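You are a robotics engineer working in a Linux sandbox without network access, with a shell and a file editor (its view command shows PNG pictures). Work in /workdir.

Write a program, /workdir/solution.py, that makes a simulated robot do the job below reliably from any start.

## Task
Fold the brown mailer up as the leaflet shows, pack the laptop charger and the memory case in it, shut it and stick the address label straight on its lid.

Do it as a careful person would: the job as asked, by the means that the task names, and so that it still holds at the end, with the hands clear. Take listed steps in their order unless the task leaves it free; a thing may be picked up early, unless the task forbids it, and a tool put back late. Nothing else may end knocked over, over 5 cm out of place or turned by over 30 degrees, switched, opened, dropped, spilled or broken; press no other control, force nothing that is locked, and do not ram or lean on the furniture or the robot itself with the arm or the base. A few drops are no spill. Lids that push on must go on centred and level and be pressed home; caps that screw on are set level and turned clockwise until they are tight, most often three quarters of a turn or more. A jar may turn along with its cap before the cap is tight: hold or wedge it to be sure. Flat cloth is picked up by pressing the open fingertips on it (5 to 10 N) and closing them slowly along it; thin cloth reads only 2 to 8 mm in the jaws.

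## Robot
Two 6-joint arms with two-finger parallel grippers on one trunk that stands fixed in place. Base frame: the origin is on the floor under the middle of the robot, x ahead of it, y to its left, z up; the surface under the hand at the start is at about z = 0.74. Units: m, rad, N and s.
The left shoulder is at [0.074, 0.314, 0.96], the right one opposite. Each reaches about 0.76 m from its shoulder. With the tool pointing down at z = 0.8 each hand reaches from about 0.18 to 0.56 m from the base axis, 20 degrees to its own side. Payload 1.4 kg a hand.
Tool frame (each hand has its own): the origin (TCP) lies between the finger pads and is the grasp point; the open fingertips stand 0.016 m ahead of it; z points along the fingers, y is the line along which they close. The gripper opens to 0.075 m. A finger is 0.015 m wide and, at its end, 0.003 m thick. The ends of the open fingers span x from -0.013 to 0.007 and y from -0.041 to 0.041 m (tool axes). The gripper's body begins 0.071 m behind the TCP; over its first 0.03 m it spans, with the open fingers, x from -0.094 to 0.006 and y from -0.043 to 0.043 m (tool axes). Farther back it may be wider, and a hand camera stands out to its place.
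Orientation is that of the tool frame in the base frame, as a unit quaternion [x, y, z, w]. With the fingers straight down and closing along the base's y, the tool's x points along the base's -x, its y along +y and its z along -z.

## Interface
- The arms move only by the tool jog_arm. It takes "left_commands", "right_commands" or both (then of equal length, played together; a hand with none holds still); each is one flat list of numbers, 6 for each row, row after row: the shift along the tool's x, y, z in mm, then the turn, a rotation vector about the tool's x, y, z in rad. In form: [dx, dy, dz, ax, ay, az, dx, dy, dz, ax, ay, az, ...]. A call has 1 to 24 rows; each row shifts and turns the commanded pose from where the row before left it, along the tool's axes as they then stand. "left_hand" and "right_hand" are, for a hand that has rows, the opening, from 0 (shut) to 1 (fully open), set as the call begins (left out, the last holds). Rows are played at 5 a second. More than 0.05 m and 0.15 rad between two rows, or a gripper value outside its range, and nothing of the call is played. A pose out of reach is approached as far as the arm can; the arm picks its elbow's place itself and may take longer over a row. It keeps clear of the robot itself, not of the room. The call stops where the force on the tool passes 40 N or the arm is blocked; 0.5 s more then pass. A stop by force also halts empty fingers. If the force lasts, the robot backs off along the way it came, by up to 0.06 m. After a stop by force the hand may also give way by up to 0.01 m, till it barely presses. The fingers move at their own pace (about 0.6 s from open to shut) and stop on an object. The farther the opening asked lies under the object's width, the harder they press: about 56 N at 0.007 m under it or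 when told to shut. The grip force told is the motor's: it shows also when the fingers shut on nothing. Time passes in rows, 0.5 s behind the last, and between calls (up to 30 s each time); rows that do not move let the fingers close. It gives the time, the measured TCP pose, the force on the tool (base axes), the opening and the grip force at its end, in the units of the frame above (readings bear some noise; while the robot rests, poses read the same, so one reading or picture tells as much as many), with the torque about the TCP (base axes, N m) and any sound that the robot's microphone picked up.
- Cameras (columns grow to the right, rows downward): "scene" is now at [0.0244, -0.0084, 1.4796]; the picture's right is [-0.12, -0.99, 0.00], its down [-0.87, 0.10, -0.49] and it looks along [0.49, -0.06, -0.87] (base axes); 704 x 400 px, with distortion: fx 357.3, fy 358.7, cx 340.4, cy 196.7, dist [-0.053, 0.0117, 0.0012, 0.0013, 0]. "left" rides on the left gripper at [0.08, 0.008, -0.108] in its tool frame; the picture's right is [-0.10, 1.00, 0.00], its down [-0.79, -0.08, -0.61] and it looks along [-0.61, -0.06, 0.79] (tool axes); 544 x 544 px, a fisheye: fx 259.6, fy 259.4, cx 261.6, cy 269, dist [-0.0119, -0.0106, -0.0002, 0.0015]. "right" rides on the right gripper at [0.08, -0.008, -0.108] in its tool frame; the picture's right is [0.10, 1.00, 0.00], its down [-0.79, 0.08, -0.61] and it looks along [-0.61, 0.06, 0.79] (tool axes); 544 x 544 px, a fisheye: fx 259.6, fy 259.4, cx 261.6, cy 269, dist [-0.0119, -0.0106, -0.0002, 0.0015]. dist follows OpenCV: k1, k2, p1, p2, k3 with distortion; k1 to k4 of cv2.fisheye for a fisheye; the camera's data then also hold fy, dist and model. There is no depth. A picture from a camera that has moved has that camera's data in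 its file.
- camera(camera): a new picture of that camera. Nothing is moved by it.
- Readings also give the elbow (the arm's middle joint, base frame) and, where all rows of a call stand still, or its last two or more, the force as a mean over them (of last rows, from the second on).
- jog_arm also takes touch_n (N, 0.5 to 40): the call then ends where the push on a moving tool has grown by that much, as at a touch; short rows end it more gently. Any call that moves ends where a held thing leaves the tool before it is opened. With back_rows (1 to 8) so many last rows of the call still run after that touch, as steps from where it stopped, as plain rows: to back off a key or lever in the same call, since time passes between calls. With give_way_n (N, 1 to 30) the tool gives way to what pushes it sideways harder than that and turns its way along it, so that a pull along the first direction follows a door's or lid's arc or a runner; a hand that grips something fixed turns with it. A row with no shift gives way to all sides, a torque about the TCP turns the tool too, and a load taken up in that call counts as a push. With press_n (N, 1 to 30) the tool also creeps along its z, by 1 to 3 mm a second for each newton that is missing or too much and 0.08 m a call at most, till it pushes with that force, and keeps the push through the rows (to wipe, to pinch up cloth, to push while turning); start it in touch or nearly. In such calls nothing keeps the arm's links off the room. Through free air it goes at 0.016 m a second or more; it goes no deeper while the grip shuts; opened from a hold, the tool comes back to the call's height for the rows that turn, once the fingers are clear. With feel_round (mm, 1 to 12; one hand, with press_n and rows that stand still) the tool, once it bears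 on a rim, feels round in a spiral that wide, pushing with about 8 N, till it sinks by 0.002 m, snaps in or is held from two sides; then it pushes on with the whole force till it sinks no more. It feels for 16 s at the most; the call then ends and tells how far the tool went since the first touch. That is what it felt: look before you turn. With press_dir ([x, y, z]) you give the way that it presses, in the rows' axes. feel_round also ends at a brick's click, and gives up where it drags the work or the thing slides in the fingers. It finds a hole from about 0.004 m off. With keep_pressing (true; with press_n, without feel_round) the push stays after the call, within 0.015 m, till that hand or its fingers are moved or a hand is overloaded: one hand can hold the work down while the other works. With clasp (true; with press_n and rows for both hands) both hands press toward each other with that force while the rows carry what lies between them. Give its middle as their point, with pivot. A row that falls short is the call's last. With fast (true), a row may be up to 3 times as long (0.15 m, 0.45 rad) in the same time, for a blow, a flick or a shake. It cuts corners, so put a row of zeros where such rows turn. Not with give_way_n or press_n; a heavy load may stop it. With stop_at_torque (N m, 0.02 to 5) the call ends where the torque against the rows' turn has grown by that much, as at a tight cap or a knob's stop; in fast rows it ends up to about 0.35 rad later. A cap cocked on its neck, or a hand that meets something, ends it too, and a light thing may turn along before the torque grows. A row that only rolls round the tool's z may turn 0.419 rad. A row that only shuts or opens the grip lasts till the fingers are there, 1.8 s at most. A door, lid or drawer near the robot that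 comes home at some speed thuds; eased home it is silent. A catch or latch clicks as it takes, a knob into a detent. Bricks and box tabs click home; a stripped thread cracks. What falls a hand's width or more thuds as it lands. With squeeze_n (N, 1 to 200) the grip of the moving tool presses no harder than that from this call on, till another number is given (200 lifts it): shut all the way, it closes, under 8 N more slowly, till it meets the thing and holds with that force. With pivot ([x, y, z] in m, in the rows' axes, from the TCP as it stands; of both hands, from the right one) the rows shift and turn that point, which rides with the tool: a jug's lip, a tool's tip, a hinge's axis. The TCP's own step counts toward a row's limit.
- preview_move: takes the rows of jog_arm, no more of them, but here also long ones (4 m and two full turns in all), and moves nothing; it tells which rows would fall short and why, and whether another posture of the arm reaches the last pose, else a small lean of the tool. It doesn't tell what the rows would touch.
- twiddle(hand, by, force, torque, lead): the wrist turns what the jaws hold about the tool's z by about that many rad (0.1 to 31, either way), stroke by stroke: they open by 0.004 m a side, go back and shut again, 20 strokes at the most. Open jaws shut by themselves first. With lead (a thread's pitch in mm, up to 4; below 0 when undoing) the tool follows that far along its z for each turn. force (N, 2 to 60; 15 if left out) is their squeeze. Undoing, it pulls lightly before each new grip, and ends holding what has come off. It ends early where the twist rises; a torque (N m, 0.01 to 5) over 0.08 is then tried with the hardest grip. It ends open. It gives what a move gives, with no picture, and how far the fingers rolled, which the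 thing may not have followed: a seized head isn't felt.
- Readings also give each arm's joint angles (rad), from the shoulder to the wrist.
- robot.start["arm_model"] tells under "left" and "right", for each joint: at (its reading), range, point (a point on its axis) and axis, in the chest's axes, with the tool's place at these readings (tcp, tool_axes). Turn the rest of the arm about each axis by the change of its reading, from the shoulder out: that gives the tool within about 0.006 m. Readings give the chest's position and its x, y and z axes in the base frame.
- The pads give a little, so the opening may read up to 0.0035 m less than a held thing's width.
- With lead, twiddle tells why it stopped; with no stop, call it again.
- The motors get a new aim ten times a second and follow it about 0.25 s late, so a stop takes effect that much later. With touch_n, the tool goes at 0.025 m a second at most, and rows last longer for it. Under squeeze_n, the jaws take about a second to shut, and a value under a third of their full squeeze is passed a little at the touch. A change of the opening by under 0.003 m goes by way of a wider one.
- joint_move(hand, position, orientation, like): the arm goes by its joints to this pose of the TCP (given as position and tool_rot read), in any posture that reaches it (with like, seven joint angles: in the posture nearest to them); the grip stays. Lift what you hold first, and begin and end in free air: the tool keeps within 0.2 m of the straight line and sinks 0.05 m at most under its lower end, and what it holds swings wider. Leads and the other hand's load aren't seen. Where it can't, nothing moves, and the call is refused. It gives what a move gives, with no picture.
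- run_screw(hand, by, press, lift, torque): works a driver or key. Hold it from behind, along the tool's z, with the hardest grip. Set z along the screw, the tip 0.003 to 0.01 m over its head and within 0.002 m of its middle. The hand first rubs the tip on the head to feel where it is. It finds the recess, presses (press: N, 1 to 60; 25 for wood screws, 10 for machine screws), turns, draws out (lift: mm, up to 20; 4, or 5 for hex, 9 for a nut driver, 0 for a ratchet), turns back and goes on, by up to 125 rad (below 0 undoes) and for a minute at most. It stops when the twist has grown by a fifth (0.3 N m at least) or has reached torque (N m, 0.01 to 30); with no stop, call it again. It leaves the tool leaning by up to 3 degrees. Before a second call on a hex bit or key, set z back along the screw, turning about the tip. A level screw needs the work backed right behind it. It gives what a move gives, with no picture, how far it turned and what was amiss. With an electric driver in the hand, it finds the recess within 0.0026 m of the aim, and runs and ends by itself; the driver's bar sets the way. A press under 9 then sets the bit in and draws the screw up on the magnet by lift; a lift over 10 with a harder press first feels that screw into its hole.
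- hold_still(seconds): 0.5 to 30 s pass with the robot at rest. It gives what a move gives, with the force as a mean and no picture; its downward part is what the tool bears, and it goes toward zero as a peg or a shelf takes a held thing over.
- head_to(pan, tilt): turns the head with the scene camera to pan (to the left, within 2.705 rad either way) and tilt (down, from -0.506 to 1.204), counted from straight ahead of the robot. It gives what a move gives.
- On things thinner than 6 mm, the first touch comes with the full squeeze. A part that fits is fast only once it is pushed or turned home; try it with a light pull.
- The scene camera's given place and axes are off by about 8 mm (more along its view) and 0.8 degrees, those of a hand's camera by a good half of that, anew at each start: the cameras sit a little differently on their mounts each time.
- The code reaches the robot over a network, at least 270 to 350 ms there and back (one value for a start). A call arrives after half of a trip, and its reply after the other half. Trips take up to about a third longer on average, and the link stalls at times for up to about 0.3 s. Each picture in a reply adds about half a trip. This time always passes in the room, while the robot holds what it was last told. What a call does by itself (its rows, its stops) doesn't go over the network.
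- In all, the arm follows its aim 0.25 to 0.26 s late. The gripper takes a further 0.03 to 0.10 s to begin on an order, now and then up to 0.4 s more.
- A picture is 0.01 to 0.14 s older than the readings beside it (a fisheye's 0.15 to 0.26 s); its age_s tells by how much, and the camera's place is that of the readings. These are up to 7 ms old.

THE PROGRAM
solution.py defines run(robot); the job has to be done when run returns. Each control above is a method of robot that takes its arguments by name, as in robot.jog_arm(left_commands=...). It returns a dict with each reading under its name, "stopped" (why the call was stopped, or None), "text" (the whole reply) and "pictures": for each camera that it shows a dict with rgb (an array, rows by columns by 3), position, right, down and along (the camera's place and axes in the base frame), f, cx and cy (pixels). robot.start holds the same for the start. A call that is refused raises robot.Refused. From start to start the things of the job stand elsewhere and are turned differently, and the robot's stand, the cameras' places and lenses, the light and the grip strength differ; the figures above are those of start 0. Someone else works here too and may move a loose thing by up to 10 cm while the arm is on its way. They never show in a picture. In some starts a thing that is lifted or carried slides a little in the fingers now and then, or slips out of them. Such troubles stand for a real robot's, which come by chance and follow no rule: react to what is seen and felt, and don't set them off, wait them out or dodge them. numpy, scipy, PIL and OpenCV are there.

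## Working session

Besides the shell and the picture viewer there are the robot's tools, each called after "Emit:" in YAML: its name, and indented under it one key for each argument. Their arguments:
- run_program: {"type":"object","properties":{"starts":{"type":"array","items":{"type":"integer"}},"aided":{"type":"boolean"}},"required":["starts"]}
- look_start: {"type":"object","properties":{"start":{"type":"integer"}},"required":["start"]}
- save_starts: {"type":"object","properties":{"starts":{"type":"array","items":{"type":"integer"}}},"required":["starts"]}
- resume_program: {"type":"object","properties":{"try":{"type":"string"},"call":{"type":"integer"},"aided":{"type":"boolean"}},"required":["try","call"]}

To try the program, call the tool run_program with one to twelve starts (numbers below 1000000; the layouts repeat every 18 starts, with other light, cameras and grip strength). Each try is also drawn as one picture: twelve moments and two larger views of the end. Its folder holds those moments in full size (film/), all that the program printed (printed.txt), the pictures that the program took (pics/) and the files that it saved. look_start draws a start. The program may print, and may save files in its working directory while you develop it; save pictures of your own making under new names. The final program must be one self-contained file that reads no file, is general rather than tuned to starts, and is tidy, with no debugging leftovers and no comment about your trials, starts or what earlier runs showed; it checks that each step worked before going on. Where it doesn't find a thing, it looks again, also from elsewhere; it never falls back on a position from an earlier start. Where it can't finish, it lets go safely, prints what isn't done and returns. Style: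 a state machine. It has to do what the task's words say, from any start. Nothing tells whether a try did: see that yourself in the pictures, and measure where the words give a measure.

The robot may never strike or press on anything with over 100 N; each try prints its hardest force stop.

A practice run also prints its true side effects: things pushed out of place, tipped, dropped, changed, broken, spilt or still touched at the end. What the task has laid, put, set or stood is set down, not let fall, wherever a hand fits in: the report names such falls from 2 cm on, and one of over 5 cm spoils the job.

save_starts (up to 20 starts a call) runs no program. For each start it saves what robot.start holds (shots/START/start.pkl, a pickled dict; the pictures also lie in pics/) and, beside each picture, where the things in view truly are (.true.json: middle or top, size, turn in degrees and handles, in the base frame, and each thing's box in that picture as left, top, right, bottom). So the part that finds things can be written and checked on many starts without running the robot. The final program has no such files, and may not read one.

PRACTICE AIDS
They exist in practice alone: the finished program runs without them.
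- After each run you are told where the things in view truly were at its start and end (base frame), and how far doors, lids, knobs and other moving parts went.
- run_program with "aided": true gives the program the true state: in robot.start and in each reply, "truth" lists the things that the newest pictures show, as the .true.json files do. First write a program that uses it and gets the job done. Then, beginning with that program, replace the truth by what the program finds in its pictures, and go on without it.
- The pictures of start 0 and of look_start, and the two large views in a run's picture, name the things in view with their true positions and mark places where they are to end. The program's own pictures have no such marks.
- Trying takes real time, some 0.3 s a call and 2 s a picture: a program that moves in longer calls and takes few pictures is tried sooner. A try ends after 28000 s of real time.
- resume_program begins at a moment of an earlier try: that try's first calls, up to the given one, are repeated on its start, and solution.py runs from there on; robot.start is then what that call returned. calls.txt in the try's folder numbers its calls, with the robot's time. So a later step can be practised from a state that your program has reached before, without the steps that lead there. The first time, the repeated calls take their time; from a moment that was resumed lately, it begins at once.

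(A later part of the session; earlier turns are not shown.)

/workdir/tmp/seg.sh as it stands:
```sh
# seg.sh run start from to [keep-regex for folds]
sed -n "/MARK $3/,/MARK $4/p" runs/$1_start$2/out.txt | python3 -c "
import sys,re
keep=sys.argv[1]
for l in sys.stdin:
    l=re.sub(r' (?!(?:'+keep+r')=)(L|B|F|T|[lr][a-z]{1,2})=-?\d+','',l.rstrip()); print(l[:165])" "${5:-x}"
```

```bash
cd /workdir; cat dev/rig.py dev/place.py dev/truth.py dev/dbg.py dev/x.py
```

```text
LOST = "left the tool"
YIELD = np.array([4, 4, 4, 2, 1.2, 0.8]) / STIFFNESS


class Rig:
    """The robot, moved by true poses of its tools."""

    def __init__(self, robot):
        self.robot = robot
        self.arms = {h: Arm(robot.start, h) for h in HANDS}
        self.reply = robot.start

    def note(self, reply):
        self.reply = reply
        for arm in self.arms.values():
            arm.read(reply)
        return reply

    def wait(self, seconds=0.5):
        return self.note(self.robot.hold_still(seconds=seconds))

    def at(self, hand, tip, axes, finger=0.0, push=None, point=TIP):
        """The pose with the fingertip at that place (mm, box frame), pushing with that force.

        Everything is given as for the right hand, and mirrored for the left. finger: the tip's offset along the tool's y.
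        """
        flip = np.array([-self.arms[hand].side, 1, 1])
        place = (np.asarray(tip, float) - axes @ (1000 * point + [0, finger, 0])) / 1000
        pose = self.box @ frame(flip * place, flip[:, None] * axes * flip[[1, 0, 2]])
        return pose if push is None else self.arms[hand].pushing(pose, self.box[:3, :3] @ (flip * push), point)

    def tip(self, hand, finger=0.0, point=TIP):
        """Where the fingertip is, in the terms of at()."""
        arm = self.arms[hand]
        return 1000 * apply(inv(self.box) @ arm.true_pose(), point - [0, arm.side * finger / 1000, 0]) * [-arm.side, 1, 1]

    def heard(self, sound):
        return any(line.startswith("heard") and sound in line for line in self.reply["text"].split("\n"))

    def picture(self, camera):
        return Picture(self.robot.camera(camera=camera)["pictures"][camera])

    def move(self, paths, speed=0.2, grip=None, rest=0, carrying=False, **options):
        """Leads each hand through its true poses, the hands in step. Gives the reason if it was stopped."""
        paths = {h: [self.arms[h].goal] + list(p) for h, p in paths.items()}
        legs = max(len(p) for p in paths.values()) - 1
        paths = {h: p + p[-1:] * (legs + 1 - len(p)) for h, p in paths.items()}
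        angles = {h: [self.arms[h].aimed] for h in paths}
        step, turn = min(speed / 5, 0.036), min(0.05 + speed * 0.4, 0.11)
        for k in range(legs):
            gaps = [inv(p[k]) @ p[k + 1] for p in paths.values()]
            n = max(max(np.linalg.norm(g[:3, 3]) / step, np.linalg.norm(logrot(g[:3, :3])) / turn) for g in gaps)
            n = max(1, int(np.ceil(n - 1e-3)))
            for h, p in paths.items():
                for i in range(1, n + 1):
                    q, miss = self.arms[h].solve(blend(p[k], p[k + 1], i / n), angles[h][-1])
                    if miss > 0.003 and i == n: say('MISS', h, k, round(miss * 1000), q * 57.3)
                    if miss > 0.025:
                        raise Trouble(f"the {h} hand cannot reach {np.round(p[k + 1][:3, 3], 3)}")
                    angles[h].append(q)
        angles = self.smoothed(angles, rest)
        total = len(next(iter(angles.values()))) - 1
        size = int(np.ceil(total / np.ceil(total / 24)))
        for first in range(0, total, size):
            aims = {h: arm.goal for h, arm in self.arms.items()}
            stopped = self.play({h: q[first + 1:first + size + 1] for h, q in angles.items()}, grip or {}, options)
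            if stopped and LOST in stopped and not carrying:
                # Card slipping from between the fingers is no fault: both hands take up what they were doing.
                done = min(first + int(re.search(r"in row (\d+)", self.reply["text"]).group(1)), total)
                left = {h: [arm.true_pose(q) for q in angles[h][done:]] if h in angles else [aims[h]]
                        for h, arm in self.arms.items()}
                return self.move(left, speed, grip, **options)
            if stopped:
                return stopped
        return None

    def allows(self, hand, q):
        """Whether the robot would let the arm take these angles."""
        arm = self.arms[hand]
        step = inv(arm.command) @ arm.chain.forward(q)[0]
        row = [float(v) for v in np.r_[step[:3, 3] * 1000, logrot(step[:3, :3])]]
        return "every row is in reach" in self.robot.preview_move(**{hand + "_commands": row})["text"]

    def follow(self, hand, pose, **options):
        """Moves on to the pose against a springy load, aiming past it by as much as the arm has given way so far."""
        arm = self.arms[hand]
        aim = arm.solve(pose, arm.aimed)[0] + np.clip(arm.aimed - arm.q, -YIELD, YIELD)
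        return self.move({hand: [arm.true_pose(aim)]}, **options)

    def smoothed(self, angles, rest):
        """The rows of angles with long steps split up, and rows at rest added."""
        rows = {h: q[:1] for h, q in angles.items()}
        for steps in zip(*(zip(q, q[1:]) for q in angles.values())):
            gaps = [inv(self.arms[h].chain.forward(a)[0]) @ self.arms[h].chain.forward(b)[0] for h, (a, b) in zip(angles, steps)]
            n = 1 + int(max(max(np.linalg.norm(g[:3, 3]) / 0.04, np.linalg.norm(logrot(g[:3, :3])) / 0.12) for g in gaps))
            for h, (a, b) in zip(angles, steps):
                rows[h] += list(np.linspace(a, b, n + 1)[1:])
        return {h: q + q[-1:] * rest for h, q in rows.items()}

    def play(self, angles, grip, options):
        """One call of jog_arm, which also keeps track of where the commands now lie."""
        call, poses = dict(options), {}
        for h, qs in angles.items():
            arm = self.arms[h]
            poses[h] = [arm.command] + [arm.chain.forward(q)[0] for q in arm.leading(qs)]
            steps = [inv(a) @ b for a, b in zip(poses[h], poses[h][1:])]
            call[h + "_commands"] = [float(v) for d in steps for v in np.r_[d[:3, 3] * 1000, logrot(d[:3, :3])]]
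            if h in grip:
                call[h + "_hand"] = float(np.clip(grip[h] / 0.075, 0, 1))
        reply = self.note(self.robot.jog_arm(**call))
        short = [h for h in angles if f"{h} hand out of reach" in reply["text"]]
        for h, arm in self.arms.items():
            if reply["stopped"] or h in short:
                arm.rest()
            elif h in angles:
                arm.command = poses[h][-1]
        return reply["stopped"] or ("out of reach" if short else None)


def facing(camera, out=0.0, back=0.0):
    """Tool axes in the box frame: fingers down, the camera towards that bearing, the wrist leaning out and back."""
    return ry(out) @ rx(back) @ rz(camera + 180) @ DOWN


class Trouble(Exception):
    """A step did not work."""


# ---------------------------------------------------------------- getting ready
def level(pose):
    """The pose laid flat on the table."""
    return frame([pose[0, 3], pose[1, 3], TABLE], rz(np.degrees(np.arctan2(pose[1, 0], pose[0, 0]))))


def park(rig, hands=HANDS):
    """Takes the hands up and out of the scene camera's view."""
    def way(arm):
        return [frame([np.clip(0.25 - arm.goal[0, 3], 0, 0.04), 0, np.clip(0.9 - arm.goal[2, 3], 0, 0.06)]) @ arm.goal, frame([0.28, arm.side * 0.42, 1.0], DOWN)]

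    for _ in range(3):
        if not hands:
            return
        stopped = rig.move({h: way(rig.arms[h]) for h in hands})
        hands = [h for h in hands if stopped or np.linalg.norm((rig.arms[h].command - rig.arms[h].reading)[:3, 3]) > 0.02]
        for h in hands:
            say('RESYNC', h, stopped)
            rig.arms[h].rest()


def see_blank(rig):
    picture = rig.picture("scene")
    box = find_blank(picture)[0]
    camera, _, share = fit_blank(picture, inv(box) @ picture.pose)
    return box, share


def drag(rig, goal, y=35):
    """Slides the flat blank to the goal with a fingertip on each side wall."""
    start, axes, spot = rig.box, facing(0, 5, 0), np.array([132, y, 0])

    def poses(box, z, push=None):
        rig.box = box
        return {h: rig.at(h, spot + [0, 0, z], axes, push=push) for h in HANDS}

    def pulling(s, pull):
        here, ahead = poses(blend(start, goal, s), 3), poses(blend(start, goal, s + 0.01), 3)
        return {h: rig.arms[h].pushing(here[h], pull * unit(ahead[h][:3, 3] - here[h][:3, 3]) + [0, 0, -10]) for h in HANDS}

    def go(steps, **options):
        rig.move({h: [step[h] for step in steps] for h in HANDS}, **options)

    go([poses(start, 120), poses(start, 30)], grip=dict.fromkeys(HANDS, 0))
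    go([poses(start, z) for z in (20, 13, 8, 4, 0, -4)] + [poses(start, 3, (0, 0, -10))], speed=0.06)
    go([pulling(s, 4.5) for s in np.linspace(0, 1, 5)], speed=0.08, rest=1)
    aims, ends = {h: arm.goal for h, arm in rig.arms.items()}, poses(goal, 3)
    for _ in range(2):
        show(rig, 'dragged', *HANDS)
        lags = {h: (ends[h] - arm.true_pose())[:3, 3] * [1, 1, 0] for h, arm in rig.arms.items()}
        aims = {h: frame(np.clip(1.3 * lags[h], -0.02, 0.02)) @ aims[h] for h in HANDS}
        go([aims], speed=0.06, rest=1)
    show(rig, 'dragged', *HANDS)
    here = {h: arm.true_pose() for h, arm in rig.arms.items()}
    go([here, {h: frame([0, 0, 0.03]) @ here[h] for h in HANDS}, poses(goal, 120)], speed=0.15)


def calibrate_hands(rig):
    views = []
    centre = rig.box[:3, 3]
    for h, arm in rig.arms.items():
        s = arm.side
        for p, yaw, pitch, roll in [((0.02, 0.08, 0.87), 0, 0, 0), ((-0.02, 0.02, 0.81), 45, 0, 0),
                                    ((0.02, 0.0, 0.81), 0, -20, 0), ((0.04, 0.04, 0.82), -90, -20, 0),
                                    ((0.06, 0.03, 0.82), -120, 0, 0), ((-0.02, 0.12, 0.81), -30, 20, 0),
                                    ((-0.02, 0.12, 0.81), -30, 0, -25)]:
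            pose = frame([centre[0] + p[0], centre[1] + s * p[1], p[2]], rz(s * yaw) @ ry(pitch) @ rx(-s * roll) @ DOWN)
            try:
                rig.move({h: [pose]}, rest=1)
            except Trouble as e:
                say(e)
                continue
            picture = shot(rig, h, 'cal')
            camera, information, share = fit_blank(picture, inv(rig.box) @ picture.pose)
            if share > 0.45:
                views.append((arm, arm.q, camera, information))
        rig.move({h: [frame([0.33, s * 0.28, 0.92], DOWN)]}, grip={h: 0})
    rig.box, misfit = calibrate(rig.arms, rig.box, views)
    say('cal', rig.box[:3, 3] * 1000, misfit)


def ready(rig, hands=HANDS):
    rig.move({h: [stand_by(rig, h)] for h in hands})
def look(rig, hands=HANDS):
    park(rig, hands); shot(rig, 'scene', 'look')
    rig.box = rig.off @ true_box(rig)
    rig.folds.update({SHORT[t['name'][13:]]: t['now'] for t in rig.robot.truth if t['name'][13:] in SHORT and 'now' in t})
    rig.rise = 180 - rig.folds['L'] - rig.folds['B']
    for t in rig.robot.truth:
        if t['name'] in SIZE: rig.things[t['name']] = truth_of(rig, t['name'])
        if t['name'] == 'address label': rig.things['label'] = lifted(truth_of(rig, t['name']), t['foot_top_z'][1] * 1000 - 740)
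    show(rig, 'look')
def look_round(rig):
    park(rig); rig.note(rig.robot.head_to(pan=0, tilt=1.0))
    rig.off = np.eye(4); rig.folds = dict.fromkeys(SHORT.values(), 0); rig.things = {}
    look(rig)
    rig.table_edge = table_edge(Picture(LOG[-1]['pic']))
def table_edge(picture):
    xs = np.arange(0.16, 0.29, 0.002)
    view, valid = picture.top_view(frame([0, 0, TABLE]), xs, np.arange(-0.2, 0.22, 0.004))
    step = np.diff(channels(view)[1], axis=1)
    return xs[np.median(step, axis=0).argmax()]
def settle_camera(rig):
    box = rig.box; look(rig); rig.off = box @ inv(true_box(rig)); say('gauge', (box - true_box(rig))[:2, 3] * 1000); rig.box = box
def find_items(rig): look(rig); say(items(rig))
def find_label(rig): pass
def still_there(rig, name):
    old = rig.things[name]; shot(rig, 'left', 'hover ' + name)
    if name not in [t['name'] for t in LOG[-1]['truth']]: say('not seen'); return False
    rig.things[name] = truth_of(rig, name); d = off_by(rig.things[name], old)
    if max(d) > 12: say('moved', d)
    return max(d) < 12
def lab(rig): say(*[f"  label {apply(inv(true_box(rig)), t['centre'])*1000} y{t['yaw']} t{t['tilt']} {np.array(t['foot_top_z'])*1000-740}" for t in rig.robot.truth if 'address' in t['name']])


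import pickle, time, os, sys, traceback
np.set_printoptions(precision=1, suppress=True, linewidth=200)
LOG = []; DEFL = []; PICS = None
class Counted:
    def __init__(s, robot, n=0): s._r = robot; s.n = n; s.start = robot.start; s.Refused = robot.Refused; s.truth = robot.start.get('truth')
    def __getattr__(s, k):
        f = getattr(s._r, k)
        def g(**a):
            s.n += 1
            r = f(**a)
            if r.get('truth'): s.truth = list({t['name']: t for t in (s.truth or []) + r['truth']}.values())
            return r
        return g
OUT = []; HIDE = ()
def say(*a):
    OUT.append(' '.join(str(x) for x in a)); open('out.txt','a').write(OUT[-1]+'\n')
def extras(r):
    return [l[:60] for l in r['text'].split('\n') if not l.startswith(('left_','right_','chest','head','t:')) and 'joints allow' not in l and not l.startswith('stops so far')]
SHORT = {'front wall':'F','back wall':'B','lid':'L','tuck flap':'T'}
for _a in ('left','right'):
    for _n,_k in (('front ear','fe'),('back ear','be'),('outer wall','o'),('wall top','t'),('inner wall','i'),('lid wing','w')): SHORT[_a+' '+_n] = _a[0]+_k
def angles(rig, thr=1.5):
    T = rig.robot.truth or []
    s = ' '.join(sorted(f"{SHORT[t['name'][13:]]}={t['now']:.0f}" for t in T if t['name'][13:] in SHORT and 'now' in t and abs(t['now'])>thr and SHORT[t['name'][13:]] not in HIDE))
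    for t in T:
        if t['name']=='brown mailer': s += f" |{t['centre'][0]*1000:.0f},{t['centre'][1]*1000:.0f},{t['yaw']:.0f}" + (f" tilt{t['tilt']}" if t['tilt']>1 else '')
    return s
def show(rig, tag='', *hands, pic=False):
    o = f"#{rig.robot.n} {tag}"
    for h in hands:
        a = rig.arms[h]; F = (rig.box[:3,:3].T@a.force)*[-a.side,1,1]
        o += f" {h[0]}({','.join(f'{x:.0f}' for x in rig.tip(h))})F({','.join(f'{x:.0f}' for x in F)})w{a.width*1000:.0f}"
    say(o, angles(rig), *extras(rig.reply))
    if pic and PICS: shot(rig, hands[0] if PICS=='hand' else PICS, tag)
_play = Rig.play
def _logged(self, angles, grip, options):
    q0 = {h: self.arms[h].q for h in angles}
    r = _play(self, angles, grip, options)
    for h in angles: a = self.arms[h]; DEFL.append(dict(h=h, n=getattr(self.robot,'n',0), q0=q0[h], path=np.array(angles[h]), lead=a.lead, q=a.q, F=a.force, M=self.reply[h+'_wrist_torque']))
    return r
Rig.play = _logged
def shot(rig, c, tag=''):
    p = rig.robot.camera(camera=c)
    LOG.append(dict(cam=c, tag=tag, n=rig.robot.n, pic=p['pictures'][c], truth=p.get('truth'), q={h:a.q for h,a in rig.arms.items()}, w={h:a.width for h,a in rig.arms.items()}, box=getattr(rig,'box',None)))
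    return Picture(p['pictures'][c])
def state(rig):
    d = {k:v for k,v in rig.__dict__.items() if k not in ('robot','arms')}
    d['reply'] = {k:v for k,v in rig.reply.items() if k!='pictures'}
    return dict(rig=d, arms={h:{k:v for k,v in a.__dict__.items() if k!='chain'} for h,a in rig.arms.items()}, chains={h:a.chain.__dict__ for h,a in rig.arms.items()}, n=rig.robot.n)
def mark(rig, name):
    pickle.dump(state(rig), open(f'cp_{name}.pkl','wb')); say('MARK', name, rig.robot.n, 't', rig.reply['t'], time.strftime('%H:%M:%S')); pickle.dump(dict(log=LOG), open('log.pkl','wb'))
def restore(robot, path, cls=None):
    import glob
    ds = [pickle.load(open(p,'rb')) for p in glob.glob(path)]; ds = [d.get('state', d) for d in ds]
    def far(d):
        r = d['rig']['reply']
        return sum(np.abs(np.array(r[k]) - robot.start[k]).sum() for k in ('left_joint angles', 'right_joint angles') if k in robot.start) + 0.001 * abs(r['t'] - robot.start.get('t', 0))
    d = min(ds, key=far)
    say('resumed', d['n'], d['rig']['reply']['t'], robot.start.get('t'), far(d))
    rig = (cls or Rig).__new__(cls or Rig); rig.__dict__.update(d['rig']); rig.robot = Counted(robot, d['n']); rig.arms = {}
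    for h in HANDS:
        a = Arm.__new__(Arm); a.__dict__.update(d['arms'][h]); a.chain = Chain.__new__(Chain); a.chain.__dict__.update(d['chains'][h]); rig.arms[h] = a
    return rig
def run(robot):
    rig = restore(robot, RESUME) if RESUME else Rig(Counted(robot))
    try: go(rig)
    except Exception: say(traceback.format_exc()[-900:])
    finally: pickle.dump(dict(log=LOG, defl=DEFL, state=state(rig)), open('log.pkl','wb'))
def true_box(rig):
    T = {x['name']: x for x in rig.robot.truth}
    if 'brown mailer' not in [t['name'] for t in LOG[-1]['truth']] if LOG and LOG[-1]['cam'] == 'scene' else 'brown mailer' not in T:
        if not all(f'brown mailer {s} outer wall' in T for s in HANDS): return inv(rig.off) @ rig.box
        l, r = (np.array(T[f'brown mailer {s} outer wall']['centre']) for s in HANDS)
        return frame([*((l + r) / 2)[:2], TABLE], rz(np.degrees(np.arctan2(*(r - l)[1::-1]))))
    t = T['brown mailer']
    return frame([t['centre'][0], t['centre'][1], TABLE], rz(t['yaw']))
def cheat(rig, tag=''):
    shot(rig, 'scene', tag)
    if not hasattr(rig, 'off'): rig.off = rig.box @ inv(true_box(rig))
    rig.box = rig.off @ true_box(rig)
    now = {t['name'][13:]: t.get('now') for t in rig.robot.truth}
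    rig.rise = 180 - (now.get('lid') or 0) - (now.get('back wall') or 84)
def truth_of(rig, name):
    t = {x['name']: x for x in rig.robot.truth}[name]
    return rig.off @ frame([t['centre'][0], t['centre'][1], TABLE], rz(t['yaw']))
def items(rig):
    return ' '.join(f"{t['name'][:3]}{apply(inv(true_box(rig)), t['centre'])*1000}y{t['yaw']-np.degrees(logrot(true_box(rig)[:3,:3])[2]):.0f}t{t['tilt']}" for t in rig.robot.truth if t['name'] in SIZE)
RESUME = None; PICS = None
def go(rig):
    hand = LEFT; arm = rig.arms[hand]
    park(rig)
    first = 0
    for s in (12, 17, 8, 9, 10):
     d = pickle.load(open(f'/workdir/runs/064_start{s}/cp_nick_front1.pkl', 'rb'))
     for h, a in rig.arms.items(): a.errors = d['arms'][h]['errors']
     say(s, arm.errors[:6] * 57.3, d['rig']['box'][:2, 3] * 1000)
     for camera, lean, dx, x, F in ((0, 0, 0, 50, 26), (0, 0, 0.012, 50, 26), (0, 15, 0, 50, 26), (0, 0, 0, 75, 26), (0, 0, 0, 50, 18), (0, 15, 0.012, 60, 22)):
        rig.box = frame([dx, 0, 0]) @ d['rig']['box']
        edge, outward, length = (x, -124.5), -90, 65
        way = np.append(cs(outward), 0)
        finger, wide = np.sign(facing(camera)[:, 1] @ way), length + 9
        def pose(span, roll, force=F, z=0):
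            axes = rz(outward) @ ry(-roll) @ facing(camera - outward, 0, lean)
            return rig.at(hand, np.append(edge, TOP + z) - length * way, axes, -finger * span / 2, (0, 0, -force))
        o = f'  {lean} {dx} {x} {F}: '
        for p in (pose(wide, -2, 0), pose(wide, -0.5), pose(63, 26), pose(63, 41)):
            q = arm.solve(p, arm.aimed)[0]; step = inv(arm.command) @ arm.chain.forward(q)[0]
            t = rig.robot.preview_move(left_commands=[float(v) for v in np.r_[step[:3, 3] * 1000, logrot(step[:3, :3])]])['text']
            if 'every row' not in t and first < 2: say(t[:400]); first += 1
            o += ' ok' if 'every row' in t else ' ' + re.search(r'short by ([0-9.]+)', t).group(1)
        p = pose(wide, -0.5); q = arm.solve(p, arm.aimed)[0]; T, pts, _ = arm.chain.forward(q)
        say(o, q * 57.3, T[:3, 3] * 1000, pts[2] * 1000, pts[4] * 1000)
```

```bash
cd /workdir; bash tmp/seg.sh 067 0 pack1 pack3 'F|B|L' | tail -32; echo; bash tmp/seg.sh 067 13 pack2 pack3 'F|B|L' | tail -12; echo; bash tmp/seg.sh 067 9 label1 xx 'L|T'
```

```text
MARK pack1 274 t 654.9 20:49:18
#276 look B=84 F=84 L=-10 |368,20,-88
lap[-290.9  -77.9   11. ]y177t0 mem[-254.4  107.9    8. ]y14t0
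#280 gripped l(292,-81,5)F(0,-2,1)w45 B=84 F=84 L=-10 |368,20,-88
#283 down l(24,17,11)F(3,-4,4)w44 B=84 F=84 L=-10 |368,20,-88
MARK pack2 285 t 677.2 20:49:47
#287 look B=84 F=84 L=-10 |368,20,-88
lap[-23.6  12.8  14. ]y181t0 mem[-254.4  107.9    8. ]y14t0
#291 gripped l(255,103,5)F(0,0,2)w42 B=84 F=84 L=-10 |368,20,-88
#294 down l(-33,-25,6)F(-1,1,2)w42 B=84 F=84 L=3 |223,-218,-81 tilt57
MARK pack3 296 t 702.3 20:50:29

MARK pack2 299 t 697.5 20:50:41
#301 look B=85 F=85 L=-9 |354,12,-91
lap[-22.2  13.6  14. ]y180t0 mem[-271.1  116.3    8. ]y21t0
#305 gripped l(273,112,7)F(1,1,-0)w42 B=85 F=85 L=-9 |354,12,-91
#308 down l(-31,-10,10)F(1,2,4)w42 B=86 F=85 L=-13 |216,-231,-83 tilt45
MARK pack3 310 t 723.2 20:51:27

MARK label1 416 t 959.8 21:00:18
camera 0
#422 look L=91 T=88 |419,22,-76
#426 at label r(367,-138,82)F(-0,-2,0)w30 L=91 T=88 |419,22,-76
#427 pinched r(363,-141,78)F(-2,-1,-0)w0 L=91 T=88 |419,22,-76
#428 peeled r(387,-104,179)F(-0,-1,-1)w0 L=91 T=88 |419,22,-76
  label [388.6 -99.   76. ] y-112.0 t1 [75. 77.]
#429 above r(20,-27,138)F(2,-0,2)w0 L=91 T=88 |419,22,-76
  label [388.6 -99.   76. ] y-112.0 t1 [75. 77.]
#430 touch r(20,-27,127)F(1,1,1)w0 L=91 T=88 |419,22,-76
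  label [388.6 -99.   76. ] y-112.0 t1 [75. 77.]
#431 laid r(22,-55,65)F(-0,1,2)w0 L=91 T=88 |419,22,-76
  label [388.6 -99.   76. ] y-112.0 t1 [75. 77.]
#434 pinned l(-22,-14,65)F(3,-1,9)w0 L=91 T=88 |419,22,-76
  label [388.6 -99.   76. ] y-112.0 t1 [75. 77.]
#435 opened r(23,-52,68)F(0,0,-1)w8 L=91 T=88 |419,22,-76
  label [388.6 -99.   76. ] y-112.0 t1 [75. 77.]
#436 drawn r(22,-83,75)F(-0,1,-1)w8 L=91 T=88 |419,22,-76
  label [388.6 -99.   76. ] y-112.0 t1 [75. 77.]
#441 look L=91 T=88 |419,22,-76
  label [388.6 -99.   76. ] y-112.0 t1 [75. 77.]
#464 look L=91 T=88 |419,22,-76
  label [388.6 -99.   75. ] y-112.0 t0 [75. 76.]
```

```bash
cd /workdir; bash tmp/seg.sh 067 10 shut1 shut3 'F|B|L|T|lw|rw'; echo;  bash tmp/seg.sh 067 9 shut1 label1 'F|B|L|T|lw|rw'
```

```text
MARK shut1 387 t 887.8 20:58:16
#390 rim l(95,-9,70)F(0,-0,2)w69 B=84 F=84 L=-5 T=51 lw=94 rw=94 |358,60,-89
#391 rim held l(124,-37,26)F(0,2,-0)w70 B=84 F=84 L=-5 T=51 lw=94 rw=94 |358,60,-89
#392 behind r(-8,119,155)F(-4,7,1)w0 B=84 F=84 L=-5 T=51 lw=94 rw=94 |358,60,-89
#393 lid 70 r(-12,42,169)F(-1,3,1)w0 l(124,-38,25)F(-0,0,-0)w70 B=84 F=84 L=2 T=51 lw=94 rw=94 |318,66,-92
#394 lid bent r(-12,-18,123)F(-1,3,4)w0 l(124,-38,25)F(0,1,-0)w70 B=91 F=84 L=16 T=50 lw=94 rw=94 |295,67,-100
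#395 lid done r(-10,58,235)F(-0,2,-1)w0 B=91 F=84 L=4 T=50 lw=94 rw=94 |289,68,-102
#397 look B=91 F=84 L=4 T=50 lw=94 rw=94 |289,68,-102
#399 above r(-18,50,250)F(6,-3,-3)w69 B=91 F=84 L=4 T=50 lw=94 rw=94 |289,68,-102
#400 lowered r(-22,-17,149)F(0,0,3)w69 B=91 F=84 L=12 T=51 lw=94 rw=94 |268,71,-99
#401 45 80 [-15.  -58.9 125.8] [-21.1 -53.7 136.9] r(-26,-18,135)F(1,1,3)w70 B=91 F=84 L=8 T=53 lw=94 rw=94 |260,74,-99
#402 43 94 [-15.  -54.1 113.9] [-21.1 -55.4 119.4] r(-26,-23,122)F(-2,1,7)w65 B=91 F=84 L=8 T=68 lw=94 rw=94 |251,78,-100
#403 42 107 [-15.  -47.1 106.7] [-22.  -49.1 114.8] r(-27,-21,120)F(-2,-0,8)w58 B=91 F=84 L=8 T=75 lw=94 rw=94 |248,79,-103
#404 41 109 [-15.  -46.5 104.2] [-21.  -48.2 111.2] r(-26,-21,117)F(-3,-0,12)w58 B=91 F=84 L=10 T=76 lw=94 rw=94 |248,79,-103
#405 39 109 [-15.  -47.8 100.4] [-21.3 -49.3 108.8] r(-26,-22,116)F(-4,-1,15)w58 B=91 F=85 L=12 T=76 lw=94 rw=94 |248,79,-103
#407 31 107 [-15.  -53.2  85.3] [-23.5 -52.   94.9] r(-27,-25,106)F(-1,-4,16)w57 B=91 F=85 L=17 T=89 lw=94 rw=94 |248,77,-102
#408 24 106 [-15.  -55.7  71.3] [-23.7 -54.8  88.1] r(-27,-29,101)F(1,-5,19)w57 B=91 F=85 L=22 T=89 lw=94 rw=94 |249,77,-102 right hand out of reach, approached as f
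#409 eased r(-27,-30,100)F(2,-5,16)w67 B=91 F=85 L=25 T=90 lw=94 rw=94 |249,77,-102 tilt3 right hand out of reach, approached as far as the arm can: r
#410 down r(-26,-13,93)F(-2,-1,14)w75 B=91 F=85 L=46 T=88 lw=94 rw=94 |254,75,-102 tilt24 right hand out of reach, approached as far as the arm can: r
#411 shut r(-25,-3,83)F(0,3,28)w74 B=83 F=84 L=56 T=86 lw=94 rw=94 |256,73,-100 tilt33
#412 off r(0,-11,101)F(1,-0,3)w74 B=83 F=84 L=42 T=81 lw=94 rw=94 |236,55,-97 tilt22
RESYNC left out of reach
RESYNC right out of reach
#416 look B=84 F=84 L=42 T=48 lw=94 rw=93 |260,-10,-112
MARK shut2 416 t 948.0 21:00:04
#419 rim l(150,1,76)F(-0,-1,1)w70 B=84 F=85 L=42 T=48 lw=94 rw=93 |260,-10,-112
#420 rim held l(219,-46,46)F(-0,-2,-0)w70 B=84 F=85 L=42 T=48 lw=94 rw=93 |260,-10,-112
#421 above r(-19,-19,208)F(4,-1,-2)w69 B=84 F=85 L=42 T=48 lw=94 rw=93 |260,-10,-112
#422 lowered r(-21,-27,145)F(-0,-0,1)w70 B=84 F=85 L=42 T=50 lw=94 rw=93 |261,-10,-112
#423 45 80 [-15.  -58.9 125.8] [-24.9 -53.  144.7] r(-30,-17,143)F(5,-3,10)w74 B=84 F=85 L=42 T=42 lw=94 rw=93 |268,-5,-112 tilt5
#425 43 94 [-15.  -54.1 113.9] [-12.6 -60.9 103.5] r(-17,-28,104)F(-2,-0,2)w65 B=84 F=85 L=42 T=8 lw=94 rw=93 |294,-30,-112
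#426 42 107 [-15.  -47.1 106.7] [ -6.  -48.5 101.3] r(-10,-20,106)F(-1,-1,2)w58 B=84 F=85 L=42 T=17 lw=94 rw=93 |302,-40,-112
#427 41 109 [-15.  -46.5 104.2] [ -7.9 -45.4 101.6] r(-12,-18,107)F(2,1,0)w56 B=84 F=85 L=42 T=23 lw=94 rw=93 |305,-40,-112
#428 39 109 [-15.  -47.8 100.4] [ -8.5 -47.   96.5] r(-13,-20,103)F(4,1,2)w56 B=84 F=85 L=42 T=24 lw=94 rw=93 |305,-40,-112
#429 31 107 [-15.  -53.2  85.3] [-17.4 -49.5  84.8] r(-21,-23,96)F(2,1,2)w57 B=84 F=85 L=42 T=26 lw=94 rw=93 |306,-39,-112
#430 24 106 [-15.  -55.7  71.3] [-18.4 -53.9  79.1] r(-22,-28,91)F(-1,1,1)w57 B=84 F=85 L=42 T=28 lw=94 rw=93 |306,-39,-112 right hand out of reach, approached as fa
#431 eased r(-22,-29,91)F(1,-0,1)w66 B=84 F=85 L=42 T=28 lw=94 rw=93 |306,-40,-112 right hand out of reach, approached as far as the arm can: r
#432 down r(-23,-29,91)F(0,0,1)w75 B=84 F=85 L=42 T=28 lw=94 rw=93 |307,-40,-113 stopped in row 2 (right hand): the arm was blocked (hand on
#433 shut r(-23,-30,91)F(-0,-0,1)w75 B=84 F=85 L=42 T=28 lw=94 rw=93 |307,-40,-113 right hand out of reach, approached as far as the arm can: r
#434 off r(-22,-28,149)F(-2,-0,-2)w75 B=84 F=85 L=42 T=29 lw=94 rw=93 |307,-40,-113
#437 look B=84 F=85 L=42 T=29 lw=94 rw=93 |313,-50,-106
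MARK shut3 437 t 984.6 21:01:10

MARK shut1 389 t 903.0 20:58:28
#392 rim l(90,-8,72)F(1,-0,4)w70 B=84 F=85 L=-5 T=50 lw=94 rw=93 |355,17,-89
#393 rim held l(93,-9,67)F(4,-4,23)w70 B=84 F=85 L=-5 T=50 lw=94 rw=93 |355,17,-89
#394 behind r(-8,118,145)F(-2,6,1)w0 B=84 F=85 L=-5 T=50 lw=94 rw=93 |356,16,-89
#395 lid 70 r(-9,46,158)F(-1,5,1)w0 l(93,-9,67)F(3,-3,22)w70 B=86 F=85 L=17 T=50 lw=94 rw=93 |356,16,-89
#396 lid bent r(-9,-15,115)F(-1,2,2)w0 l(93,-9,67)F(3,-4,21)w70 B=86 F=85 L=57 T=50 lw=94 rw=93 |356,16,-89
#397 lid done r(-10,59,225)F(1,0,-1)w0 B=91 F=85 L=28 T=50 lw=94 rw=93 |356,16,-89
#399 look B=91 F=85 L=28 T=50 lw=94 rw=93 |356,16,-89
#401 above r(-19,-4,212)F(3,-5,-2)w70 B=91 F=85 L=28 T=50 lw=94 rw=93 |356,16,-89
#402 lowered r(-18,-30,139)F(-1,1,2)w70 B=91 F=85 L=46 T=61 lw=94 rw=93 |356,16,-89
#403 45 80 [-15.  -58.9 125.8] [-12.6 -65.  126.5] r(-17,-29,123)F(0,-3,0)w71 B=91 F=85 L=48 T=71 lw=94 rw=93 |356,16,-89
#404 43 94 [-15.  -54.1 113.9] [-12.7 -61.8 113.7] r(-17,-29,115)F(-0,0,2)w65 B=91 F=85 L=53 T=80 lw=94 rw=93 |356,16,-89
#405 42 107 [-15.  -47.1 106.7] [-12.6 -55.8 105.7] r(-17,-27,110)F(-0,-2,2)w58 B=91 F=85 L=55 T=93 lw=94 rw=93 |356,16,-89
#406 41 109 [-15.  -46.5 104.2] [-12.3 -52.5 103.4] r(-17,-25,109)F(0,-2,2)w56 B=91 F=85 L=55 T=100 lw=94 rw=93 |356,16,-89
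#407 39 109 [-15.  -47.8 100.4] [-12.2 -51.5  99.6] r(-17,-24,106)F(-2,-1,3)w56 B=91 F=85 L=56 T=104 lw=94 rw=93 |356,16,-89
#408 31 107 [-15.  -53.2  85.3] [-12.1 -54.3  83.4] r(-16,-27,94)F(-1,-3,2)w57 B=91 F=85 L=64 T=106 lw=94 rw=93 |356,16,-89
#409 24 106 [-15.  -55.7  71.3] [-12.2 -55.1  69.5] r(-17,-29,83)F(-2,-3,1)w59 B=91 F=85 L=71 T=106 lw=94 rw=93 |356,16,-89
#410 eased r(-14,-35,80)F(-2,2,3)w66 B=91 F=85 L=70 T=99 lw=94 rw=93 |356,16,-89
#411 down r(-14,-41,69)F(3,-3,3)w75 B=91 F=85 L=87 T=92 lw=94 rw=93 |356,16,-89
#412 shut r(-14,-42,63)F(1,-0,10)w74 B=91 F=85 L=91 T=88 lw=94 rw=93 |356,16,-89
#413 off r(-12,-43,118)F(-1,0,-1)w75 B=91 F=85 L=91 T=88 lw=94 rw=93 |356,16,-89
#416 look B=91 F=85 L=91 T=88 lw=94 rw=93 |356,16,-89
MARK shut2 416 t 959.8 21:00:18
MARK label1 416 t 959.8 21:00:18
```

```bash
cd /workdir; cat dev/base.py dev/arm.py
```

```text
import re

import numpy as np
import cv2
from scipy.optimize import least_squares
from scipy.spatial.transform import Rotation as Rot

HANDS = ("left", "right")
TABLE = 0.74


def unit(v):
    v = np.asarray(v, float)
    return v / np.linalg.norm(v)


def rotvec(v):
    return cv2.Rodrigues(np.asarray(v, float))[0]


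def logrot(R):
    return Rot.from_matrix(R).as_rotvec()


def rx(deg):
    return rotvec([np.radians(deg), 0, 0])


def ry(deg):
    return rotvec([0, np.radians(deg), 0])


def rz(deg):
    return rotvec([0, 0, np.radians(deg)])


def frame(p=(0, 0, 0), R=None):
    T = np.eye(4)
    T[:3, 3] = p
    if R is not None:
        T[:3, :3] = R
    return T


def inv(T):
    return frame(-T[:3, :3].T @ T[:3, 3], T[:3, :3].T)


def apply(T, P):
    return np.asarray(P, float) @ T[:3, :3].T + T[:3, 3]


def twist(x):
    return frame(x[:3], rotvec(x[3:6]))


def hinge(point, axis, angle):
    R = rotvec(np.asarray(axis, float) * angle)
    return frame(point - R @ point, R)


def blend(A, B, s):
    turn = logrot(A[:3, :3].T @ B[:3, :3])
    return frame(A[:3, 3] + s * (B[:3, 3] - A[:3, 3]), A[:3, :3] @ rotvec(turn * s))


DOWN = np.diag([-1.0, 1.0, -1.0])


def tool_pose(reply, hand):
    return frame(reply[hand + "_position"], Rot.from_quat(reply[hand + "_tool_rot"]).as_matrix())


class Picture:
    """A picture with its lens model and the camera's pose as the robot gives it."""

    def __init__(self, data):
        self.rgb = np.asarray(data["rgb"])
        self.fisheye = data.get("model") == "fisheye"
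        self.f = np.array([data["f"], data.get("fy", data["f"])], float)
        self.c = np.array([data["cx"], data["cy"]], float)
        self.dist = np.asarray(data.get("dist", np.zeros(5)), float)
        axes = np.array([data["right"], data["down"], data["along"]], float).T
        self.pose = frame(data["position"], Rot.from_matrix(axes).as_matrix())

    def pixels(self, P):
        """Pixels of points given in the camera's frame."""
        x, y, z = P[..., 0], P[..., 1], P[..., 2]
        k = self.dist
        if self.fisheye:
            r = np.hypot(x, y) + 1e-12
            t = np.arctan2(r, z)
            t2 = np.minimum(t * t, 2.0)
            s = t * (1 + t2 * (k[0] + t2 * (k[1] + t2 * (k[2] + t2 * k[3])))) / r
            return np.stack([x * s, y * s], -1) * self.f + self.c
        z = np.maximum(z, 1e-3)
        x, y = x / z, y / z
        r2 = np.minimum(x * x + y * y, 3.0)
        s = 1 + r2 * (k[0] + r2 * (k[1] + r2 * k[4]))
        u = x * s + 2 * k[2] * x * y + k[3] * (r2 + 2 * x * x)
        v = y * s + k[2] * (r2 + 2 * y * y) + 2 * k[3] * x * y
        return np.stack([u, v], -1) * self.f + self.c

    def project(self, P, pose=None):
        return self.pixels(apply(inv(self.pose if pose is None else pose), P))

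    def rays(self, uv):
        """Unit rays, in the camera's frame, through the pixels."""
        uv = np.asarray(uv, float).reshape(-1, 1, 2)
        K = np.array([[self.f[0], 0, self.c[0]], [0, self.f[1], self.c[1]], [0, 0, 1]])
        if self.fisheye:
            xy = cv2.fisheye.undistortPoints(uv, K, self.dist[:4])
        else:
            xy = cv2.undistortPoints(uv, K, self.dist)
        d = np.c_[xy.reshape(-1, 2), np.ones(len(uv))]
        return d / np.linalg.norm(d, axis=1, keepdims=True)

    def on_level(self, uv, z, pose=None):
        pose = self.pose if pose is None else pose
        d = self.rays(uv) @ pose[:3, :3].T
        return pose[:3, 3] + d * ((z - pose[2, 3]) / d[:, 2])[:, None]

    def inside(self, uv, margin=4):
        h, w = self.rgb.shape[:2]
        ok = (uv[..., 0] > margin) & (uv[..., 0] < w - margin) & (uv[..., 1] > margin) & (uv[..., 1] < h - margin)
        if self.fisheye:
            ok &= np.linalg.norm(uv - self.c, axis=-1) < 272 - margin
        return ok

    def top_view(self, plane, xs, ys, pose=None):
        """The picture redrawn on a plane: rows follow ys, columns xs. Also gives where it is valid."""
        X, Y = np.meshgrid(xs, ys)
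        uv = self.project(apply(plane, np.stack([X, Y, 0 * X], -1)), pose).astype(np.float32)
        return cv2.remap(self.rgb, uv[..., 0], uv[..., 1], cv2.INTER_LINEAR), self.inside(uv)


class Chain:
    """Kinematics of one arm, from the robot's own arm model."""

    def __init__(self, start, hand):
        model = start["arm_model"][hand]
        chest = frame(start["chest position"], np.array(start["chest axes"], float).T)
        self.used = [i for i, a in enumerate(model["axis"]) if np.any(a)]
        self.at = np.array(model["at"])[self.used]
        self.range = np.array(model["range"])[self.used]
        self.points = apply(chest, np.array(model["point"])[self.used])
        self.axes = np.array([chest[:3, :3] @ unit(model["axis"][i]) for i in self.used])
        self.tool = chest @ frame(model["tcp"], Rot.from_matrix(np.array(model["tool_axes"]).T).as_matrix())

    def forward(self, q):
        """The tool's pose, and each joint's point and axis."""
        T = np.eye(4)
        points, axes = [], []
        for p, a, d in zip(self.points, self.axes, q - self.at):
            points.append(apply(T, p))
            axes.append(T[:3, :3] @ a)
            T = T @ hinge(p, a, d)
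        return T @ self.tool, np.array(points), np.array(axes)

    def inverse(self, goal, q, limits=None):
        """Joint angles near q that come closest to the pose, and how far (m) it is missed."""
        low, high = (self.range if limits is None else limits).T
        q = np.clip(q, low, high)
        for _ in range(40):
            T, points, axes = self.forward(q)
            e = np.r_[goal[:3, 3] - T[:3, 3], 0.05 * logrot(goal[:3, :3] @ T[:3, :3].T)]
            J = np.c_[np.cross(axes, T[:3, 3] - points), 0.05 * axes].T
            dq = np.linalg.solve(J.T @ J + 1e-6 * np.eye(6), J.T @ e)
            blocked = ((q <= low) & (dq < 0)) | ((q >= high) & (dq > 0))
            if blocked.any():
                J[:, blocked] = 0
                dq = np.linalg.solve(J.T @ J + 1e-6 * np.eye(6), J.T @ e)
            if np.abs(dq).max() < 2e-5:
                break
            q = np.clip(q + dq / max(1, np.abs(dq).max() / 0.3), low, high)
        return q, float(np.linalg.norm(e))


# ---------------------------------------------------------------- the arms
TIP = np.array([0.001, 0, 0.016])
CORNER = np.array([0.006, 0, 0.016])    # the tip's lowest edge when the hand leans to its camera's side
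PALM = np.array([0.006, 0, -0.071])     # the front edge of the gripper's body
STIFFNESS = np.array([80, 80, 80, 30, 11.5, 10.0])
LEAD = 0.125        # the robot drops a command that lies much farther than this from the tool
STRETCHED = 0.6     # the elbow is kept bent by this much
FRICTION = np.array([0.2, 0.36, 0.25, 0.08, 0.04, 0.035])


class Arm:
    """One arm: the pose last commanded, and a model of how the true pose differs from the one read."""

    def __init__(self, start, hand):
        self.hand = hand
        self.side = 1 if hand == "left" else -1
        self.chain = Chain(start, hand)
        self.errors = np.zeros(22)      # joint offsets (6), compliances (4), the camera's seat (6), the arm's foot (6)
        self.ahead = self.chain.inverse(frame([0.4, 0.3 * self.side, 0.85], DOWN), self.chain.at)[0]
        self.seat = inv(tool_pose(start, hand)) @ Picture(start["pictures"][hand]).pose
        self.read(start)
        self.rest()

    def rest(self):
        """The command lies where the arm is."""
        self.command, self.aimed, self.lead = self.reading, self.q, np.zeros(6)

    def leading(self, angles):
        """Commands that run ahead of these angles by as much as friction holds the joints back."""
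        commands = []
        for q in angles:
            self.lead = np.clip(self.lead + 6 * (q - self.aimed), -FRICTION / STIFFNESS, FRICTION / STIFFNESS)
            self.aimed = q
            commands.append(q + self.lead)
        return commands

    def read(self, reply):
        self.reading = tool_pose(reply, self.hand)
        angles = np.array(reply[self.hand + "_joint angles"])[self.chain.used]
        self.q = self.chain.inverse(self.reading, angles)[0]
        self.force = np.array(reply[self.hand + "_ft_force"])
        self.torque = np.array(reply[self.hand + "_wrist_torque"])
        self.width = reply[self.hand + "_gripper_width"]
        self.squeeze = reply[self.hand + "_gripper_force"]

    def loads(self, q):
        """Torque of the arm's own weight about each joint."""
        T, points, axes = self.chain.forward(q)
        masses = [(1, 1.5, (points[1] + points[2]) / 2), (2, 1.0, (points[2] + points[3]) / 2),
                  (3, 0.5, points[4]), (5, 1.0, apply(T, [-0.044, 0, -0.11]))]
        torque = np.zeros(6)
        for last, mass, at in masses:
            arm = at - points[:last + 1]
            torque[:last + 1] += 9.81 * mass * (axes[:last + 1, 1] * arm[:, 0] - axes[:last + 1, 0] * arm[:, 1])
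        return torque

    def bend(self, q, errors=None):
        errors = self.errors if errors is None else errors
        return errors[:6] + np.r_[0, errors[6:10], 0] * self.loads(q)

    def foot(self, errors=None):
        errors = self.errors if errors is None else errors
        return frame(self.chain.points[0]) @ twist(errors[16:]) @ frame(-self.chain.points[0])

    def true_pose(self, q=None, errors=None):
        q = self.q if q is None else q
        return self.foot(errors) @ self.chain.forward(q + self.bend(q, errors))[0]

    def error_ahead(self, errors):
        """How far the tool lies off its reading straight ahead of the shoulder, where the readings are at their best."""
        return (self.true_pose(self.ahead, errors) - self.chain.forward(self.ahead)[0])[:3, 3]

    def camera_pose(self, q=None, errors=None):
        errors = self.errors if errors is None else errors
        return self.true_pose(q, errors) @ self.seat @ twist(errors[10:16])

    def solve(self, goal, q):
        """Motor angles that truly put the tool at the goal, and how far it is missed."""
        limits = self.chain.range + [0.04, -0.04]
        limits[2, 0] = STRETCHED
        bend = self.bend(q)
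        true, miss = self.chain.inverse(inv(self.foot()) @ goal, q + bend, limits + bend[:, None])
        return true - self.bend(true - bend), miss

    def pushing(self, pose, force, point=TIP):
        """The pose to aim at so that the soft arm rests at the given one while that point pushes with that force."""
        q = self.solve(pose, self.aimed)[0]
        T, points, axes = self.chain.forward(q)
        yielding = np.cross(axes, apply(T, point) - points) @ force / STIFFNESS
        lead = np.linalg.norm((self.chain.forward(q + yielding)[0] - T)[:3, 3])
        return self.true_pose(q + yielding * LEAD / max(lead, LEAD))

    @property
    def goal(self):
        """The true pose that the present command stands for."""
        return self.true_pose(self.aimed)


ERROR_MEAN = np.r_[[0] * 6, 0.0003, 0, 0.0095, 0.0038, [0] * 10, -0.019, 0]
ERROR_SPREAD = np.r_[[0.005] * 3, [0.06] * 3, 0.0005, 0.0005, 0.0015, 0.0015, [0.003] * 3, [0.004] * 3,
                     [0.015] * 3, [0.004] * 3]


def calibrate(arms, box, views):
    """Fits both arms' errors and the blank's pose to hand pictures: (arm, angles, camera in box, information)."""
    weights = [np.linalg.cholesky(np.linalg.inv(4 * np.linalg.inv(H) + np.diag([4e-4] * 3 + [2e-3] * 3) ** 2)).T
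               for *_, H in views]
    mean = np.r_[0, 0, 0, ERROR_MEAN, ERROR_MEAN]
    spread = np.r_[0.015, 0.015, 0.03, ERROR_SPREAD, ERROR_SPREAD]

    def unpack(x):
        return box @ twist([x[0], x[1], 0, 0, 0, x[2]]), dict(zip(HANDS, (x[3:25], x[25:])))

    def residual(x):
        moved, errors = unpack(x)
        gaps = [inv(moved @ seen) @ arm.camera_pose(q, errors[arm.hand]) for arm, q, seen, _ in views]
        return np.concatenate([w @ np.r_[g[:3, 3], logrot(g[:3, :3])] for w, g in zip(weights, gaps)]
                              + [(x - mean) / spread] + [arms[h].error_ahead(errors[h]) / 0.002 for h in HANDS])

    x = least_squares(residual, mean, x_scale=spread, max_nfev=8).x
    x = least_squares(residual, x, x_scale=spread, loss="soft_l1", f_scale=2.0, max_nfev=6).x
    fitted, errors = unpack(x)
    for h in HANDS:
        arms[h].errors = errors[h]
    return fitted, np.abs(residual(x)[:6 * len(views)]).reshape(-1, 6).max(1)
```

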